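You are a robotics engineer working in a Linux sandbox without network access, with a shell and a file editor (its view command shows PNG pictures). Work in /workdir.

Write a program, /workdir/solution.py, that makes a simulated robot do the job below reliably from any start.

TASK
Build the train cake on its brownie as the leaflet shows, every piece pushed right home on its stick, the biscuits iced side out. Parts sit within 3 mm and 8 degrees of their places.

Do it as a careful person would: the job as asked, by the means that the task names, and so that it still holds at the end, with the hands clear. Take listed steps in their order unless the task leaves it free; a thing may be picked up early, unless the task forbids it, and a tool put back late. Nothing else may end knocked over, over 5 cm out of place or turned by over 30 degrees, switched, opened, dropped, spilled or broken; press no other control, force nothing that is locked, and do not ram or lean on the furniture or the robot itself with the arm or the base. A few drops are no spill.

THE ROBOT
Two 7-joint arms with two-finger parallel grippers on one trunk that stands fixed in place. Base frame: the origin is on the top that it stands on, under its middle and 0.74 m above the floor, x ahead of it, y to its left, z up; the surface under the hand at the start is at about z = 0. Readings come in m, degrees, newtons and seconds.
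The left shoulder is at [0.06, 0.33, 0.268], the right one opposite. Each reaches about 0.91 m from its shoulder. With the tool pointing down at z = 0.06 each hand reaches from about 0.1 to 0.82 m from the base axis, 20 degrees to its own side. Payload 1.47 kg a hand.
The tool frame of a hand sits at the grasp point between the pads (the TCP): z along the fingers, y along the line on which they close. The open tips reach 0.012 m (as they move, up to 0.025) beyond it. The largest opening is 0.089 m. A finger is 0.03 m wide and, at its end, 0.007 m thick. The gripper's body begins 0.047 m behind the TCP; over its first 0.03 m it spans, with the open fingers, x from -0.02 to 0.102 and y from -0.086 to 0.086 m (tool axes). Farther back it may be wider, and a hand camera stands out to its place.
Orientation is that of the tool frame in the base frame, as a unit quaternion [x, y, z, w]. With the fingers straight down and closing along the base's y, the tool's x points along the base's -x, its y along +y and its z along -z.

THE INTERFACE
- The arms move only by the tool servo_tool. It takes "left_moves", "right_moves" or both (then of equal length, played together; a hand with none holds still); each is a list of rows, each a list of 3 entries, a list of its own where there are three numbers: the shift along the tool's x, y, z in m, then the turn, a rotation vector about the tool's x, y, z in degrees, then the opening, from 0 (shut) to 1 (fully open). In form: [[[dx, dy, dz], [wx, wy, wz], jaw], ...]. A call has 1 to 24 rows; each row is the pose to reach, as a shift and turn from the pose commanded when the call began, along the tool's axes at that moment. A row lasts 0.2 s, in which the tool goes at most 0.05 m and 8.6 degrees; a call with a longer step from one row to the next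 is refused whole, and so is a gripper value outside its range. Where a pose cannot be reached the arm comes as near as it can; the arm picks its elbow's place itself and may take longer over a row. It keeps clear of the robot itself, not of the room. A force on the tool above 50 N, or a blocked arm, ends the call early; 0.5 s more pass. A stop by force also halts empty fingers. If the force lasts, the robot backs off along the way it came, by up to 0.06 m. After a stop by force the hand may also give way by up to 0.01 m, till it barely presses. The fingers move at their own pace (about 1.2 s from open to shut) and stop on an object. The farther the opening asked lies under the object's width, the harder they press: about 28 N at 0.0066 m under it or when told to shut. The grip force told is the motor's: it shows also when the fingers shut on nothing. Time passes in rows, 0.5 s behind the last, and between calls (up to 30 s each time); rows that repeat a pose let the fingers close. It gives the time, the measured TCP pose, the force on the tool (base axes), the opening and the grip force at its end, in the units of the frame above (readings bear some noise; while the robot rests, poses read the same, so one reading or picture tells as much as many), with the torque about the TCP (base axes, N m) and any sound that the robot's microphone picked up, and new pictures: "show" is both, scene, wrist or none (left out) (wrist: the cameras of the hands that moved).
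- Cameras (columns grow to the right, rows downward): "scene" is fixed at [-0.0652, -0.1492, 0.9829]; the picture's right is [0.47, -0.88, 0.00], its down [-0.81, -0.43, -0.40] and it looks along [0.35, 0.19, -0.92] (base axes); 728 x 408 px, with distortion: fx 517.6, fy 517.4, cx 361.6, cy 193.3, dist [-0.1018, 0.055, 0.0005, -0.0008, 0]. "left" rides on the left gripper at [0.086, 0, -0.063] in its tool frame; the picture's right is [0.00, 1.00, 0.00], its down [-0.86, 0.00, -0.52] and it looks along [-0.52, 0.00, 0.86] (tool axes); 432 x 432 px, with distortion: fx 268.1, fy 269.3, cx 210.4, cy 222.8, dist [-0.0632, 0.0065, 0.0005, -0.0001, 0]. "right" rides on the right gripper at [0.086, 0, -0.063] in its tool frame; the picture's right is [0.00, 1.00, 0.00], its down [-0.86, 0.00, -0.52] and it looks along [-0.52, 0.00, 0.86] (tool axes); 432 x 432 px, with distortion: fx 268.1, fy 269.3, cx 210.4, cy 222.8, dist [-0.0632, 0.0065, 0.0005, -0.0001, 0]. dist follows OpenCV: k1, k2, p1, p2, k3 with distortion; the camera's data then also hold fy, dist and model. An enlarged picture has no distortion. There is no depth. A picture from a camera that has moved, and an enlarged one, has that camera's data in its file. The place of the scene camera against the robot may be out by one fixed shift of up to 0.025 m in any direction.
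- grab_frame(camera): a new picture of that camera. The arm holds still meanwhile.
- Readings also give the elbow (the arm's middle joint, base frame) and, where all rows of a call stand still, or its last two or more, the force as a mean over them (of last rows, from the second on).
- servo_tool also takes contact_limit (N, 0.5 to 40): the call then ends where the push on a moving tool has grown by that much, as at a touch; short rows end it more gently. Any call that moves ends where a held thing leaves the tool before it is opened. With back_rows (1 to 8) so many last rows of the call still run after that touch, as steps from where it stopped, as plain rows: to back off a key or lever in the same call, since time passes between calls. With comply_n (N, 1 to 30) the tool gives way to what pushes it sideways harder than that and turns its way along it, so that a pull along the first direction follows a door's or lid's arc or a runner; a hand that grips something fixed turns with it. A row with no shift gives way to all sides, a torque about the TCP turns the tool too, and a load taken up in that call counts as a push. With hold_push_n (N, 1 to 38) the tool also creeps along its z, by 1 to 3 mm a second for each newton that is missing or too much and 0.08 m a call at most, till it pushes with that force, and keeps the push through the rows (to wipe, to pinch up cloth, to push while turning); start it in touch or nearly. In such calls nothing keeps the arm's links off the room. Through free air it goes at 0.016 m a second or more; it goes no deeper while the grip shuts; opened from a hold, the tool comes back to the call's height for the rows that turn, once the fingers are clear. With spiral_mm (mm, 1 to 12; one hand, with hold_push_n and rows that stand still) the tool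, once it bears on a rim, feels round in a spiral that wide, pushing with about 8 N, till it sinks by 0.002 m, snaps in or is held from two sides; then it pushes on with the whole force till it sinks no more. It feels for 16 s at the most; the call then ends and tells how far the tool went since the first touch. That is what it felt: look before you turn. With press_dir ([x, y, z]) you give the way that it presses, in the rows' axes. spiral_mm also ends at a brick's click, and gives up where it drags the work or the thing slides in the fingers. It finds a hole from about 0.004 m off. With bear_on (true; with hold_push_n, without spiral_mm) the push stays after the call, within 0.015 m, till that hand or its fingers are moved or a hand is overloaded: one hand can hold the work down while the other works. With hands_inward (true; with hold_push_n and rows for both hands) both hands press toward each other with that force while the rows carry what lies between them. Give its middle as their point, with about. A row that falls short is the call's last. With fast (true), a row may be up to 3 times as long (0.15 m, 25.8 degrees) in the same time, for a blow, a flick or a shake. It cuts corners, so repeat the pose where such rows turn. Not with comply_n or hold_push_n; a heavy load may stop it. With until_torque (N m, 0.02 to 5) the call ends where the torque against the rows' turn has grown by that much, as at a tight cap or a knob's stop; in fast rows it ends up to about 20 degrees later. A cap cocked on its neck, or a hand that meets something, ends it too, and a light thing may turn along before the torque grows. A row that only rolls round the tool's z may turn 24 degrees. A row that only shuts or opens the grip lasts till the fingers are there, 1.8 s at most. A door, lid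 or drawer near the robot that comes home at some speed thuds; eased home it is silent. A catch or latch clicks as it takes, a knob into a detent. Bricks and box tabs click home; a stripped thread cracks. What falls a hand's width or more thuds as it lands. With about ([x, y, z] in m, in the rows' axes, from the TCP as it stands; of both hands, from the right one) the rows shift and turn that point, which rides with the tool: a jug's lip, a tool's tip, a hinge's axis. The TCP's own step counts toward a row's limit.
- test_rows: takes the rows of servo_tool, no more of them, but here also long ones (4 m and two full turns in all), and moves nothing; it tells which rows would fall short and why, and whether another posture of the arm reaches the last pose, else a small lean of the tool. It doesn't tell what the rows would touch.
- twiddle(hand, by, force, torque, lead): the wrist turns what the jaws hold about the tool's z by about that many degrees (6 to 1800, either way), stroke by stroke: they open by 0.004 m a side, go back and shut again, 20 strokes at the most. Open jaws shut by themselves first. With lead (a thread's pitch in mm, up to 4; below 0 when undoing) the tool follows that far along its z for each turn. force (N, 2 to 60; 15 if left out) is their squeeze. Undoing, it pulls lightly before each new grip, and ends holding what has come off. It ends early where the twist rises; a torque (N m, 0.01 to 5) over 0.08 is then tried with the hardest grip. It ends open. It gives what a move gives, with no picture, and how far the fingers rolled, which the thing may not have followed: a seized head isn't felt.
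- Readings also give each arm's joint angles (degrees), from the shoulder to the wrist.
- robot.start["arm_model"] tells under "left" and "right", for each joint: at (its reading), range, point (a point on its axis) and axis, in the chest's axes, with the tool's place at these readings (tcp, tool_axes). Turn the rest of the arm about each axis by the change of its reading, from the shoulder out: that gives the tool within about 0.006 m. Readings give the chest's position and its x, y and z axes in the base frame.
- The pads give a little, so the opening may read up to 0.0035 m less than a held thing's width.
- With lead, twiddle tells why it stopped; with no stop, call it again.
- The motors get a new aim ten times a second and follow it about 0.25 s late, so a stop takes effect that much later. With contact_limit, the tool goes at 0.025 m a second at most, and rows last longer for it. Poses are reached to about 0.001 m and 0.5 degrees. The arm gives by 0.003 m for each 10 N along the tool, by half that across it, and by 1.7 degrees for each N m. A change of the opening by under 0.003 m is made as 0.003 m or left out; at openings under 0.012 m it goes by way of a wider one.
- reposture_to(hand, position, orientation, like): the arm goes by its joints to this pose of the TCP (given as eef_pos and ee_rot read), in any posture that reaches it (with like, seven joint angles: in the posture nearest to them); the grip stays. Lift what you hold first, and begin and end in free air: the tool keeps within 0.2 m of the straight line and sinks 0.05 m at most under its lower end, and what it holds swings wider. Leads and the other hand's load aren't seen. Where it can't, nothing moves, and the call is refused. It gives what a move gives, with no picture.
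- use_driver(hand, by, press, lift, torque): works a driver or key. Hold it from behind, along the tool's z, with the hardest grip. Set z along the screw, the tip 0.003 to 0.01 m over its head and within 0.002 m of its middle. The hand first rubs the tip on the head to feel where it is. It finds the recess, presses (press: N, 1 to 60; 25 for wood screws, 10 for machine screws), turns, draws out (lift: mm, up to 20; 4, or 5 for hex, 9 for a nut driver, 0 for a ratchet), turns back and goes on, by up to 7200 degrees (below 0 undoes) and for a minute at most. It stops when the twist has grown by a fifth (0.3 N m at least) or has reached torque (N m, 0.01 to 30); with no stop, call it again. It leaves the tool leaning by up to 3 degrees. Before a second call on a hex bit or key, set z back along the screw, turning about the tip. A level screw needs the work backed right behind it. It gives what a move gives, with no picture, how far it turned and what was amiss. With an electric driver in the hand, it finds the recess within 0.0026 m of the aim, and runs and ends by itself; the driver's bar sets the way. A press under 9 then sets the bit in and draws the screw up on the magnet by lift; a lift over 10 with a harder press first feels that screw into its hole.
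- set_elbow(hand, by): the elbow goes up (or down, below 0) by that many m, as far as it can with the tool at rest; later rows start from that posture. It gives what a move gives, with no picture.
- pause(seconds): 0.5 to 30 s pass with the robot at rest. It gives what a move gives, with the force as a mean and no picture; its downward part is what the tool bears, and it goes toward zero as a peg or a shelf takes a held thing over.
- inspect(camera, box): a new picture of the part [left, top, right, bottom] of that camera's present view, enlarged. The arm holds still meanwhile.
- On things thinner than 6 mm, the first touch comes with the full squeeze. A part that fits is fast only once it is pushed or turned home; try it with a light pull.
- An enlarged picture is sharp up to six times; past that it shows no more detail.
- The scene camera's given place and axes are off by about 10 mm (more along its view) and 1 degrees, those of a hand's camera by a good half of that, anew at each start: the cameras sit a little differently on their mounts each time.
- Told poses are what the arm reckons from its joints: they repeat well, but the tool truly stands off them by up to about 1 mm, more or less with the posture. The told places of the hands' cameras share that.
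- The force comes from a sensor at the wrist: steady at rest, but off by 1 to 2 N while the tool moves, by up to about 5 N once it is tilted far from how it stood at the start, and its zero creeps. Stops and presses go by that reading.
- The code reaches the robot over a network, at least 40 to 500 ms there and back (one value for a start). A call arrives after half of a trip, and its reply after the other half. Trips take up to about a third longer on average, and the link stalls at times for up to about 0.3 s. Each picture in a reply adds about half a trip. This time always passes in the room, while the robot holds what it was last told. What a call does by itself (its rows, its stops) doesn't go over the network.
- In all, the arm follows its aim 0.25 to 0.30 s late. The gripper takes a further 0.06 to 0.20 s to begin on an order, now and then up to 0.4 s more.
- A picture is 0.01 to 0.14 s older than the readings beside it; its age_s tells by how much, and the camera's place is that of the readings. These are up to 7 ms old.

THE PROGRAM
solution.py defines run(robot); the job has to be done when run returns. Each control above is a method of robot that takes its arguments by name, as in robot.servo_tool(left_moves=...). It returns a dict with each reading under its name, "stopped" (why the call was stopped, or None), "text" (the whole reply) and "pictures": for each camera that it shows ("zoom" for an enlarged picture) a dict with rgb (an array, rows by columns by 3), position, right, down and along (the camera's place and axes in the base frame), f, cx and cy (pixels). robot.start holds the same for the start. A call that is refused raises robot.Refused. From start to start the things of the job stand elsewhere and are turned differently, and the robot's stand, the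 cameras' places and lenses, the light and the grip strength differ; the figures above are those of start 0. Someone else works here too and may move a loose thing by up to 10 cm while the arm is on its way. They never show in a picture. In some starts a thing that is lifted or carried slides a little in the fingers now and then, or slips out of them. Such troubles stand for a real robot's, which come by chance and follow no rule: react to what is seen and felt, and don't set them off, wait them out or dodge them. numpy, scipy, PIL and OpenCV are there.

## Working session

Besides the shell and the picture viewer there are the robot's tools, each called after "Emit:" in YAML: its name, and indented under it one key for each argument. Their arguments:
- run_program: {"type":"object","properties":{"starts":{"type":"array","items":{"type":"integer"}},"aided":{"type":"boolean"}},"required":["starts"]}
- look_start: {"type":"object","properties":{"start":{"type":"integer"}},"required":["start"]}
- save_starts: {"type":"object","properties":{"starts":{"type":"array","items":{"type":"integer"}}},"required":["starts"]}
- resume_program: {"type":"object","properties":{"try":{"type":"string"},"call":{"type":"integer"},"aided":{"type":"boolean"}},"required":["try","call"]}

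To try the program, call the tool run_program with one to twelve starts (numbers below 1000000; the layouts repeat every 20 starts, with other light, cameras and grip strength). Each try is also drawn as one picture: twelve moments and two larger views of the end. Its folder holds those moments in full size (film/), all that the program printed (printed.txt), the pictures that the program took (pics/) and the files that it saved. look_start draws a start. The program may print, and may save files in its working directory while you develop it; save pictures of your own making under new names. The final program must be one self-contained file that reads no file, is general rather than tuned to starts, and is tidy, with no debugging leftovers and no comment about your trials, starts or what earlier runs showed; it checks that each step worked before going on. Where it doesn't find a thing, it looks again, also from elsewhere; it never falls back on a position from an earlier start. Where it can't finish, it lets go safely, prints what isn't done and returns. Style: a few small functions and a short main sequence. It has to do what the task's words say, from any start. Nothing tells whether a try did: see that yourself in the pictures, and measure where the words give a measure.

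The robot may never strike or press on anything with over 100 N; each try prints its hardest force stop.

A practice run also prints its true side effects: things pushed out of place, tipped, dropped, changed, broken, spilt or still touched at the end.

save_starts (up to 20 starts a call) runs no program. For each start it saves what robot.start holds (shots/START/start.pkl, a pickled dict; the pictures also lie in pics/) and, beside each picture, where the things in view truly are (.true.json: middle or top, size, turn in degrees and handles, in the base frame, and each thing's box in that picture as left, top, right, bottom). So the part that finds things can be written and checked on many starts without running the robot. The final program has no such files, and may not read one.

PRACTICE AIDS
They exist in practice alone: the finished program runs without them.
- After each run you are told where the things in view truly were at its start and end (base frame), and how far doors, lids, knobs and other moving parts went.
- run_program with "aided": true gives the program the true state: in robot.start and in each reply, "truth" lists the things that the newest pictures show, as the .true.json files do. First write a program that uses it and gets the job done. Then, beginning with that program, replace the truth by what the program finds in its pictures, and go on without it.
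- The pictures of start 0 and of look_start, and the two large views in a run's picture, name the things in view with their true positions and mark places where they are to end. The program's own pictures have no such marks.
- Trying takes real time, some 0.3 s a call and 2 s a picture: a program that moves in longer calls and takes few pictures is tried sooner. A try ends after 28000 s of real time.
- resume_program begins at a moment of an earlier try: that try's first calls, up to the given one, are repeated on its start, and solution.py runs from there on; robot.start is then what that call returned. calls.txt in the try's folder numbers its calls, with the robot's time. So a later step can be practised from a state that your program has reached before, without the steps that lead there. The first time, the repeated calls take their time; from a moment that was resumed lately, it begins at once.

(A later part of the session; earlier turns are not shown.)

```bash
cd /workdir; cat x_grip.py; cat xbuild.sh build.sh dg.py t36.py
```

```text
def run(robot):
    import random
    scene = Scene(robot)
    scene.survey([BOILER, CAB, LARGE, LARGE])
    rnd = random.Random(1)
    def sample(arm):
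        return '%.1f/%.1f' % (arm.get('opening') * 1e3, arm.get('grasp_force'))
    def trial(arm, piece, width):
        home = arm.aim
        for k in range(5):
            arm.set_jaw(width + 11 * MM)
            arm.move(pose([0, 0, rnd.uniform(0, 1.5) * MM]) @ home @ shift(rnd.uniform(-1.5, 1.5), rnd.uniform(-1, 1), 0))
            t = arm.read['time']; arm.set_jaw(width - UNDER[piece.kind] * MM); out = ['%.1fs %s' % (arm.read['time'] - t, sample(arm))]
            for _ in range(5):
                arm.rest(); out.append(sample(arm))
            note('EXP', piece.kind.name, arm.side, *out)
        arm.set_jaw(width + 11 * MM)
        raise Trouble('next')
    global grip
    grip = trial
    UNDER = {CAB: 6.5, BOILER: 6.8}
    for kind in (CAB, BOILER):
        piece = next(t for t in scene.loose if t.kind is kind)
        scene.locate(piece)
        if plan := choose(scene, taking(scene, piece)):
            piece.T = plan.places[0]
            with contextlib.suppress(Trouble):
                take(scene, plan.arm, piece, plan.grasp)
#!/bin/bash
# experiment build: library + experiment's run() + debug helpers
cat src/*.py $1 debug.py > solution.py
#!/bin/bash
cd /workdir; cat src/*.py debug.py $1 > solution.py; python -c "import ast;ast.parse(open('solution.py').read())"
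import sys,glob,re
for f in sorted(glob.glob(f'runs/{sys.argv[1]}_start*/log.txt'),key=lambda f:int(re.search(r'start(\d+)',f)[1])):
    L=open(f).read().split('\n');step='';out=[];last=None;cnt=0
    for l in L:
        t=l[5:].strip()
        if t.startswith('====='): step=' '.join(t.split()[1:-2])
        w=t.split()
        bad=t.startswith(('TROUBLE','search','neighbour','refused','touched','no plan'))
        if t.startswith('found') and float(re.search(r'(\d\.\d+)',t)[1])<.47: bad=True
        if t.startswith('calibrated') and float(w[2])<.65: bad=True
        if t.startswith('seated'):
            q=float(re.search(r'(\d\.\d+)',t)[1]);z=float(re.search(r'<\[([^\]]*)\]',t)[1].split()[2])
            bad=q<.42 or abs(z)>1.45
        if t.startswith('in hand'):
            m=re.search(r'd<\[([^\]]*)\] \[([^\]]*)\]',t);bad=float(w[2])<.55 or max(abs(float(x)) for x in m[1].split())>2.6 or max(abs(float(x)) for x in m[2].split())>6
        if t.startswith('recheck'): bad=float(re.search(r'(\d\.\d+)',t)[1])<.47
        if t.startswith(('confirm','base')): bad=float(re.search(r'(\d\.\d+)',t)[1])<.45
        if t.startswith('felt to'): bad=float(w[2])>1.6 and float(w[2])!=14
        if bad:
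            key=(step,t[:14])
            if key==last: cnt+=1;continue
            if cnt: out[-1]+=' x%d'%(cnt+1)
            last=key;cnt=0;out.append('  %s|%s| %s'%(l[:4],step[:12],t[:105]))
    print(f[5:-8],L[-2][:4],len(out));print('\n'.join(out[:int(sys.argv[2]) if len(sys.argv)>2 else 12]))
from t14 import *
import t14
def chain(sc,p,st):
    out=[]
    for _ in range(3):
        start=taking(sc,p)
        for short in st.shorts:
            end=seating(sc,p,st,short)
            if plan:=choose(sc,start,end): return out+['SEAT short %g '%short+desc(plan,(start,end))]
        if plan:=choose_laying(sc,p,start): out.append('lay');p.T=plan.places[1]
        else: break
    return out+['FAIL']
for n in map(int,sys.argv[2:]):
    for k in map(int,sys.argv[1].split(',')):
        try: sc,p,st=scene(n,k);t=time.time()
        except ValueError: continue
        print(n,np.round(sc.train[0].T[:2,3]*1e3),st.name,' -> '.join(chain(sc,p,st)),'%.0fs'%(time.time()-t),flush=True)
```

```bash
cd /workdir && cat rp.py dev.py t18.py t42.py t43.py m.py sl.py; df -h /workdir | tail -1; ls runs | wc -l
```

```text
"""views from a run's pics folder"""
from dev import *
import os,re
def pic(f):
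    d=json.load(open(f[:-4]+'.json'));d['rgb']=cv2.imread(f)[...,::-1].copy();return d
class Run:
    def __init__(s,run):
        s.dir=f'/workdir/runs/{run}';s.n=int(run.split('start')[1]);s.files=sorted(glob.glob(s.dir+'/pics/*.png'),key=lambda f:int(os.path.basename(f).split('_')[0]))
        st=pickle.load(open(f'/workdir/shots/{s.n%20}/start.pkl','rb'))
        class R: start=st
        s.mount={k:Arm(R,k).mount for k in('left','right')}
        f=s.dir+'/eyes.pkl'
        if os.path.exists(f): s.eye,s.bal=pickle.load(open(f,'rb'));return
        s.eye,s.bal={},{};C=[t for t in true_things(s.n) if t.kind is CHASSIS][0]
        for side in s.mount:
            fs=[x for x in s.files if x.endswith(side+'.png')][1:6];s.bal[side]=white_balance(pic(fs[0]));s.eye[side]=np.eye(4)
            V=[s.view(x,side) for x in fs]
            c,q=fit(C,V,[],(20,20,2,.5,.5,10),(10,8,8,6,5,4,3,2,1.5,1,.7),calibrate=True);s.eye[side]=inv(V[0].told)@V[0].T;print(side,q,s.eye[side][:3,3]*1e3)
        pickle.dump((s.eye,s.bal),open(f,'wb'))
    def view(s,f,side,w=.0888):
        p=pic(f);T=camera_pose(p)@inv(s.mount[side]);v=View(p,s.eye[side],s.bal[side],[Thing(hand_shape(w),T)]);v.tool=T;v.name=os.path.basename(f);return v
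    def zooms(s,point,far=.3):
        """zoom pictures centred on a point"""
        out=[]
        for f in s.files:
            if 'zoom' in f:
                p=json.load(open(f[:-4]+'.json'));x=apply(inv(camera_pose(p)),point)
                if 0<x[2]<far and np.hypot(p['cx']+p['f']*x[0]/x[2]-216,p['cy']+p['f']*x[1]/x[2]-216)<70 and p['f']/x[2]>4500: out.append(f)
        return out
import pickle,json,glob,time,sys
from mont import mont
exec(''.join(open(f).read() for f in sorted(glob.glob('/workdir/src/*.py'))))
note=lambda *a,**k:None
np.set_printoptions(precision=2,suppress=True,linewidth=200)
def truth(n):
    out={}
    for f in glob.glob(f'/workdir/shots/{n%20}/pics/*.true.json'):
        for t in json.load(open(f))['things']: out[(t['name'],tuple(t['centre']))]=t
    return list(out.values())
def true_things(n):
    out=[]
    for t in truth(n):
        c,Y,nm=np.array(t['centre']),turn(EZ,t['yaw']-90),t['name']
        P=pose(c)@Y
        if 'chassis' in nm: out.append(Thing(CHASSIS.shape,P@shift(0,0,-69),CHASSIS))
        for key,k in(('large',LARGE),('small',SMALL),('ring',RING),('chocolate biscuit',BISCUIT)):
            if nm.startswith(key): out.append(Thing(k.shape,P@turn(EY,90),k))
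        if 'boiler' in nm: out.append(Thing(BOILER.shape,P@shift(-8,0,-.5),BOILER))
        if 'cab' in nm: out.append(Thing(CAB.shape,P@shift(0,0,-34),CAB))
        if 'roof' in nm: out.append(Thing(ROOF.shape,P@shift(0,0,-11),ROOF))
        if 'gum' in nm: out.append(Thing(GUMDROP.shape,P@turn(EY,-t['tilt']),GUMDROP))
        if 'funnel' in nm: out.append(Thing(FUNNEL.shape,P@turn(EY,t['tilt'])@shift(0,0,-10),FUNNEL))
        if 'board' in nm: out.append(Thing(board_shape(1 if 'first' in nm else -1),P@turn(EZ,180)@shift(0,0,-16)))
        if 'leaflet' in nm: out.append(Thing(leaflet_shape(),P@turn(EZ,180)@shift(-96.5,0,-133)@turn(EY,-60),LEAFLET))
    return out
def overlay(view,things,scale=2,others=None):
    im=cv2.resize(np.clip((view.tone/16)**2-6,0,255).astype(np.uint8),None,fx=scale,fy=scale,interpolation=cv2.INTER_CUBIC)
    for t in things:
        P=visible_edges(t,view,[o for o in (things if others is None else others) if o is not t])[0]
        for u,v in (view.project(P)+.5)*scale-.5: cv2.circle(im,(int(u*16),int(v*16)),int(7*scale),(0,255,255),-1,cv2.LINE_AA,4)
    return im
def show(name,T): print(name,T[:3,3]*1e3,Rotation.from_matrix(T[:3,:3]).as_euler('xyz',degrees=True))
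def load(n):
    return pickle.load(open(sorted(glob.glob(f'/workdir/runs/01[678]_start{n}/shots.pkl'))[-1],'rb'))
def calibrated(n):
    import os
    f=f'/workdir/v/cal{n}.pkl';S=load(n);C=[t for t in true_things(n) if t.kind is CHASSIS][0]
    eyes=pickle.load(open(f,'rb')) if os.path.exists(f) else {}
    out={}
    for side in('left','right'):
        ss=[s for s in S if s['hand']==side];bal=white_balance(ss[0]['pic'])
        mk=lambda s,e:View(s['pic'],e,bal,[Thing(hand_shape(s['w']),s['T'])])
        if side not in eyes:
            V=[mk(s,np.eye(4)) for s in ss[:5]]
            c,q=fit(C,V,[],(20,20,2,.5,.5,10),(10,8,8,6,5,4,3,2,1.5,1,.7),calibrate=True)
            eyes[side]=inv(V[0].told)@V[0].T;print(n,side,'q %.2f'%q,'dC',(c.T-C.T)[:3,3]*1e3,'eye',eyes[side][:3,3]*1e3,np.degrees(rotvec(eyes[side][:3,:3])),bal)
        out[side]=[mk(s,eyes[side]) for s in ss]
    pickle.dump(eyes,open(f,'wb'));return out
"""replays the survey's search on a run's pictures"""
from rp import *
for run in sys.argv[1:]:
    r=Run(run);TT=true_things(r.n);t0=time.time()
    fs=[f for f in r.files if 'zoom' not in f and 'scene' not in f][2:20]
    V=[r.view(f,'left' if 'left' in f else 'right') for f in fs]
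    O=[t for t in TT if t.kind in (CHASSIS,LEAFLET)]+[Thing(stand_shape(),LEVEL)];out=[]
    for kind in sorted([s.kind for s in STEPS],key=PLAINEST_FIRST.index):
        p,m=search(kind,V,O)
        if p is None: out.append(kind.name+' NONE');continue
        d=min(np.linalg.norm(t.centre-p.centre) for t in TT+[p.at(shift(0,0,999))] if t.kind is kind)*1e3
        out.append('%s %.2f%s'%(kind.name[:5],m,' OFF%.0f'%d if d>11 else ''))
        if kind is LARGE:
            b,q=find_board(p,V,O+[p]);O+=[b]*int(q>.25);out.append('b %.2f'%q)
        O.append(p)
    print(run,'%.0fs'%(time.time()-t0),'; '.join(out),flush=True)
from rp import *
r=Run('048_start71');TT=true_things(r.n)
fs=[f for f in r.files if 'zoom' not in f and 'scene' not in f][2:20]
V=[r.view(f,'left' if 'left' in f else 'right') for f in fs]
O=[t for t in TT if t.kind in (CHASSIS,LEAFLET,BOILER,CAB)]+[Thing(stand_shape(),LEVEL)]
kind=LARGE;rest=kind.rests[0]
for seed in (np.array([.193,.316,.043]),np.array([.193,-.175,.043])):
  guess, near = Thing(kind.shape, pose(seed - apply(rest, kind.heart)) @ rest, kind), facing(V, seed, 5)
  print([v.name for v in near])
  for yaw in range(120,241,20):
    t=time.time();g,l0=likeliest(guess,near,[yaw],kind.shape.radius/7);g,l=likeliest(g,near,[0],kind.shape.radius/25)
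    t1=time.time();f,q=fit(g,near,O,(8,8,3,4,4,15),(5,4,2.5,1.2));t2=time.time();f2,m=refine(g,facing(V,seed,8),O)
    print(yaw,'%.2f %.2f'%(l0,l),np.round(g.centre*1e3),'q %.2f'%q,'m %.2f'%m,np.round(f2.centre*1e3),'%.2f %.2f %.2f'%(t1-t,t2-t1,time.time()-t2))
from rp import *
ims=[]
for run,p in (('048_start76',[.428,.135,.027]),('048_start67',[.353,.240,.035]),('048_start70',[.288,.09,.035])):
    fs=sorted(glob.glob(f'runs/{run}/pics/*zoom*.png'),key=lambda f:int(os.path.basename(f).split('_')[0]));out=[]
    for f in fs:
        q=json.load(open(f[:-4]+'.json'));x=apply(inv(camera_pose(q)),np.array(p))
        if int(os.path.basename(f).split('_')[0])>450 and 0<x[2]<.3 and np.hypot(q['cx']+q['f']*x[0]/x[2]-216,q['cy']+q['f']*x[1]/x[2]-216)<70: out.append(f)
    print(run,[os.path.basename(f) for f in out])
    row=[cv2.resize(cv2.imread(f),(432,432)) for f in out[:4]];row+=[np.zeros((432,432,3),np.uint8)]*(4-len(row));ims.append(np.hstack(row))
cv2.imwrite('v/a.jpg',np.vstack(ims))
import sys,cv2,numpy as np
d=sys.argv[1];ids=sys.argv[2:]
ims=[cv2.resize(cv2.imread(f'runs/{d}/d{int(i):03d}.jpg'),(500,500)) for i in ids]
for im,i in zip(ims,ids): cv2.putText(im,i,(5,25),0,.8,(0,0,255),2)
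c=min(3,len(ims))
while len(ims)%c: ims.append(ims[0]*0)
cv2.imwrite('v/m.jpg',np.vstack([np.hstack(ims[i:i+c]) for i in range(0,len(ims),c)]))
import glob,re,sys
for f in sorted(glob.glob('runs/0*_start*/log.txt')):
    if int(f[5:8])<int(sys.argv[1]): continue
    L=open(f).read().split('\n');out=[];step='';k=0;n=0
    for l in L:
        t=l[5:].strip()
        if t.startswith('====='): step=' '.join(t.split()[1:-2]);k=0
        if t.startswith('grip'): k=0
        if t.startswith('in hand'):
            m=re.search(r'd<\[([^\]]*)\] \[([^\]]*)\]> (\S+)',t);k+=1;n+=1
            if m and step not in('boiler',):
                d=[float(x) for x in m[1].split()];a=[float(x) for x in m[2].split()]
                if max(map(abs,d))>(1.9) or max(map(abs,a))>5: out.append('%s#%d x%.0f z%.0f r%.0f (%s)'%(''.join(w[:2] for w in step.split()),k,d[0],d[2],a[1],m[3][:-3]))
        if 'left the tool' in t and t.startswith('TROUBLE'): out.append('LOST '+step)
    if n: print(f[5:-8],'; '.join(out)[:230])
/dev/vda        252G  7.3G   74G   9% /
150
```

```bash
cd /workdir && grep -c "" runs/0[234]*_start*/log.txt | wc -l; grep -B3 "TROUBLE.*\(left the tool\|not to be seen in the fingers\)" runs/0[34]*_start*/log.txt | grep -v "^--" | cut -c1-200 | sed 's/runs\///; s/\/log.txt//' | grep -v "(d[0-9]*)" | awk '{print}' | tail -70
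```

```text
118
037_start51:1076 TROUBLE the boiler is not to be seen in the fingers
037_start58- 930   grip 4.80 49.60 0.90
037_start58- 936   in hand 0.30 12 @[-9.1 -0.0 3.2] d<[-1.1 0.2 -4.3] [-0.5 -9.0 1.4]> 0.00
037_start58: 939 TROUBLE the boiler is not to be seen in the fingers
037_start58- 973   grip 4.80 50.00 1.30
037_start58- 978   in hand 0.31 12 @[-5.3 -0.1 4.8] d<[2.5 -0.1 -3.3] [-0.2 -7.0 0.4]> 0.00
037_start58: 982 TROUBLE the boiler is not to be seen in the fingers
037_start58-1011   confirm boiler 0.97 @[404.1 83.0 31.9] d<[0.2 -0.4 -0.0] [-0.0 0.9 0.4]>
037_start58-1016   grip 4.80 49.60 0.80
037_start58:1023 TROUBLE stopped in row 9 (left hand): the held thing left the tool; the commanded pose is now the measured one
037_start58-1188   grip 4.80 49.60 1.40
037_start58-1193   in hand 0.37 12 @[-11.2 1.3 20.6] d<[-3.7 1.2 9.6] [0.4 15.7 -1.1]> 0.60
037_start58:1197 TROUBLE the boiler is not to be seen in the fingers
037_start58-1241   confirm brownie 0.96 @[335.5 -121.2 68.1] d<[-0.6 0.6 0.1] [0.6 -0.8 -0.0]>
037_start58-1244   in hand 0.18 12 @[0.0 0.1 31.4] d<[0.4 0.1 0.2] [-0.1 -0.7 0.2]> 0.20
037_start58:1244 TROUBLE the boiler is not to be seen in the fingers
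037_start63- 900   confirm boiler 0.92 @[339.5 162.2 32.2] d<[-0.3 0.4 -0.2] [0.1 -0.2 0.0]>
037_start63- 905   grip 4.80 49.90 0.90
037_start63: 910 TROUBLE stopped in row 6 (right hand): the held thing left the tool; the commanded pose is now the measured one
037_start63- 980   confirm boiler 0.93 @[339.6 161.6 32.3] d<[-0.1 0.5 -0.1] [0.3 -0.2 0.2]>
037_start63- 985   grip 4.80 49.90 0.90
037_start63: 990 TROUBLE stopped in row 6 (right hand): the held thing left the tool; the commanded pose is now the measured one
037_start63-1054   confirm brownie 0.83 @[233.4 26.4 69.1] d<[0.1 -0.3 0.2] [-0.0 -0.0 -0.0]>
037_start63-1056   in hand 0.31 12 @[12.9 0.1 17.5] d<[4.2 0.1 -4.4] [0.1 4.8 -0.2]> 0.00
037_start63:1060 TROUBLE the boiler is not to be seen in the fingers
037_start63-1448   grip 4.80 49.60 0.80
037_start63-1452   in hand 0.46 12 @[-9.5 0.3 20.4] d<[-1.7 0.4 11.8] [-0.1 -1.8 0.6]> 0.10
037_start63:1455 TROUBLE the boiler is not to be seen in the fingers
037_start63-1601   grip 4.80 49.60 0.50
037_start63-1608   in hand 0.45 12 @[-10.2 -0.3 21.2] d<[-1.9 -0.2 13.2] [-0.2 -1.8 0.9]> 0.10
037_start63:1611 TROUBLE the boiler is not to be seen in the fingers
037_start63-1673   grip 4.80 49.60 1.10
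037_start63-1681   in hand 0.43 12 @[-8.6 -0.6 16.5] d<[-0.6 -0.5 8.5] [-0.2 -2.1 0.2]> 0.10
037_start63:1685 TROUBLE the boiler is not to be seen in the fingers
037_start74-1289   confirm boiler 0.91 @[361.7 151.2 32.3] d<[-0.1 -0.5 -0.1] [-0.4 0.1 0.0]>
037_start74-1294   grip 4.80 50.00 1.80
037_start74:1307 TROUBLE stopped in row 10 (left hand): the held thing left the tool; the commanded pose is now the measured one
037_start74-1830 plan left 0.17 grasp 0 strain [0.2] crowd [0.0] checks 2 <[260.0 27.7 104.3] az -0 lean 2 to 12>
037_start74-1836   in hand 0.27 12 @[-12.5 -0.1 25.8] d<[-2.5 -0.2 1.7] [-0.1 0.9 -0.4]> 0.10
037_start74:1839 TROUBLE the boiler is not to be seen in the fingers
037_start74-2019   grip 4.80 50.00 1.20
037_start74-2023   in hand 0.35 12 @[-11.2 0.8 25.5] d<[-4.3 0.3 17.5] [1.3 -7.7 -3.0]> 0.00
037_start74:2026 TROUBLE the boiler is not to be seen in the fingers
037_start74-2090   grip 4.80 50.00 1.00
037_start74-2095   in hand 0.48 12 @[1.3 0.6 34.7] d<[-6.8 0.3 22.8] [-0.8 -2.8 2.1]> 0.10
037_start74:2098 TROUBLE the boiler is not to be seen in the fingers
038_start58- 821 plan right 2.51 grasp 0 strain [2.5] crowd [0.0] checks 2 <[310.9 -123.0 95.9] az -177 lean 2 to -88>
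038_start58- 825   in hand 0.37 12 @[7.1 -0.2 12.0] d<[0.0 0.0 0.2] [0.0 28.4 0.0]> 0.10
038_start58: 827 TROUBLE the boiler is not to be seen in the fingers
038_start66-1089   grip 46.70 48.1/2.1 48.1/2.7 48.1/2.8 48.1/2.0
038_start66-1096   in hand 0.21 12 @[-11.7 0.2 41.8] d<[-27.9 0.0 -7.8] [0.3 -30.2 0.3]> 0.00
038_start66:1096 TROUBLE the cab is not to be seen in the fingers
038_start67-1014     out 15.40 push 3.30 side [-0.4 0.2 0.0] g 11.10 [-0.2 -0.4 0.8]
038_start67-1014   felt to 15.40
038_start67-1020 plan left 1.53 grasp 0 strain [1.5] crowd [0.0] checks 2 <[295.2 62.7 96.4] az 179 lean 2 to -79>
038_start67:1027 TROUBLE stopped in row 2 (left hand): the held thing left the tool; the commanded pose is now the measured one
048_start67-1496   in hand 0.33 12 @[1.4 -0.4 53.2] d<[1.5 -0.0 -1.4] [-0.1 -0.9 -0.6]> 0.00
048_start67:1500 TROUBLE the cab is not to be seen in the fingers
048_start70-1201 plan right 0.22 grasp 0 strain [0.2] crowd [0.0] checks 2 <[383.1 -92.0 144.7] az 89 lean 1 to -103>
048_start70-1207   in hand 0.29 12 @[8.0 0.2 51.7] d<[7.4 -0.0 -2.9] [0.2 -1.3 0.0]> 0.00
048_start70:1210 TROUBLE the cab is not to be seen in the fingers
048_start71- 804   grip 49.90 50.0/1.1 50.0/1.0 50.0/0.8 50.0/1.0
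048_start71- 809   in hand 0.39 6 @[-9.6 -0.3 6.7] d<[-0.1 -0.3 -4.5] [-0.1 -7.7 1.0]> 0.00
048_start71: 816 TROUBLE the large wheel is not to be seen in the fingers
048_start71-1181   grip 49.90 50.0/1.1 50.0/1.5 50.0/1.2 50.0/1.3
048_start71-1186   in hand 0.14 6 @[-0.5 0.1 21.4] d<[0.1 0.1 10.5] [-0.0 6.3 -0.1]> 0.10
048_start71:1186 TROUBLE the large wheel is not to be seen in the fingers
048_start76-1136     evidence 0.96 1.00 0.87
048_start76-1136 plan left 0.81 grasp 0 strain [0.8] crowd [0.0] checks 2 <[247.9 -18.3 92.5] az -176 lean 2 to -82>
048_start76:1141 TROUBLE stopped in row 7 (left hand): the held thing left the tool; the commanded pose is now the measured one
```

```bash
cd /workdir && python - <<'E'
import glob,re
for f in sorted(glob.glob('runs/0[234]*_start*/log.txt')):
    step='';out=[]
    for l in open(f):
        t=l[5:].strip()
        if t.startswith('====='): step=' '.join(t.split()[1:-2])
        if t.startswith('TROUBLE') and ('left the tool' in t or 'in the fingers' in t) and step not in('boiler',): out.append(step)
    if out: print(f[5:-8],out[:4])
E
python sl.py 37 | grep -v "[0-9] $" | cut -c1-170
```

```text
024_start1 ['roof']
024_start4 ['funnel']
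024_start6 ['left buffer', 'dome']
026_start8 ['funnel']
034_start34 ['roof', 'dome']
034_start36 ['right buffer']
034_start46 ['left buffer']
035_start68 ['roof', 'roof']
038_start66 ['cab']
048_start67 ['cab']
048_start70 ['cab']
048_start71 ['rear right wheel', 'rear right wheel']
037_start50 lebu#1 x0 z0 r8 (15); LOST boiler
037_start51 frlewh#2 x-0 z-8 r0 (15)
037_start53 lebu#1 x0 z1 r10 (16); fu#2 x-2 z1 r-4 (4)
037_start56 lebu#1 x0 z-0 r6 (21); bodo#2 x-0 z-2 r-0 (15)
037_start58 LOST boiler; do#4 x2 z-2 r4 (6)
037_start63 LOST boiler; LOST boiler
037_start74 LOST boiler
037_start77 frriwh#2 x-0 z-4 r-0 (20); do#2 x2 z3 r-2 (4)
037_start88 relewh#2 x0 z2 r-3 (17); do#1 x-3 z2 r-5 (6)
037_start89 reriwh#2 x0 z7 r5 (17); reriwh#3 x0 z3 r1 (18); do#2 x2 z6 r-0 (4)
038_start51 ribu#2 x-0 z-2 r0 (20); fu#2 x-6 z3 r-9 (8)
038_start54 do#1 x3 z-2 r1 (8)
038_start60 lebu#1 x0 z0 r8 (21)
038_start61 bodo#3 x-0 z4 r0 (8)
038_start62 lebu#1 x0 z1 r7 (15)
038_start64 ca#2 x0 z7 r0 (1); do#1 x-2 z0 r-8 (5)
038_start66 ribu#1 x-0 z1 r8 (16); lebu#1 x0 z1 r7 (16); ca#1 x-28 z-8 r-30 (0); ca#2 x5 z6 r3 (1)
038_start67 LOST boiler
038_start74 ca#1 x-0 z3 r0 (1)
038_start77 ribu#1 x0 z2 r4 (21); ca#1 x0 z2 r0 (1); ca#2 x0 z6 r0 (1)
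048_start60 lebu#1 x0 z-0 r9 (21)
048_start67 ca#2 x-0 z7 r-0 (0)
048_start70 reriwh#2 x0 z3 r2 (18); ca#1 x0 z3 r-0 (1); ca#2 x-0 z7 r0 (1); ca#3 x7 z-3 r-1 (0)
048_start71 reriwh#1 x-0 z-4 r-8 (0); reriwh#1 x0 z10 r6 (0)
048_start76 frriwh#2 x-0 z-6 r0 (18); LOST boiler
048_start80 lebu#1 x0 z1 r7 (16)
```

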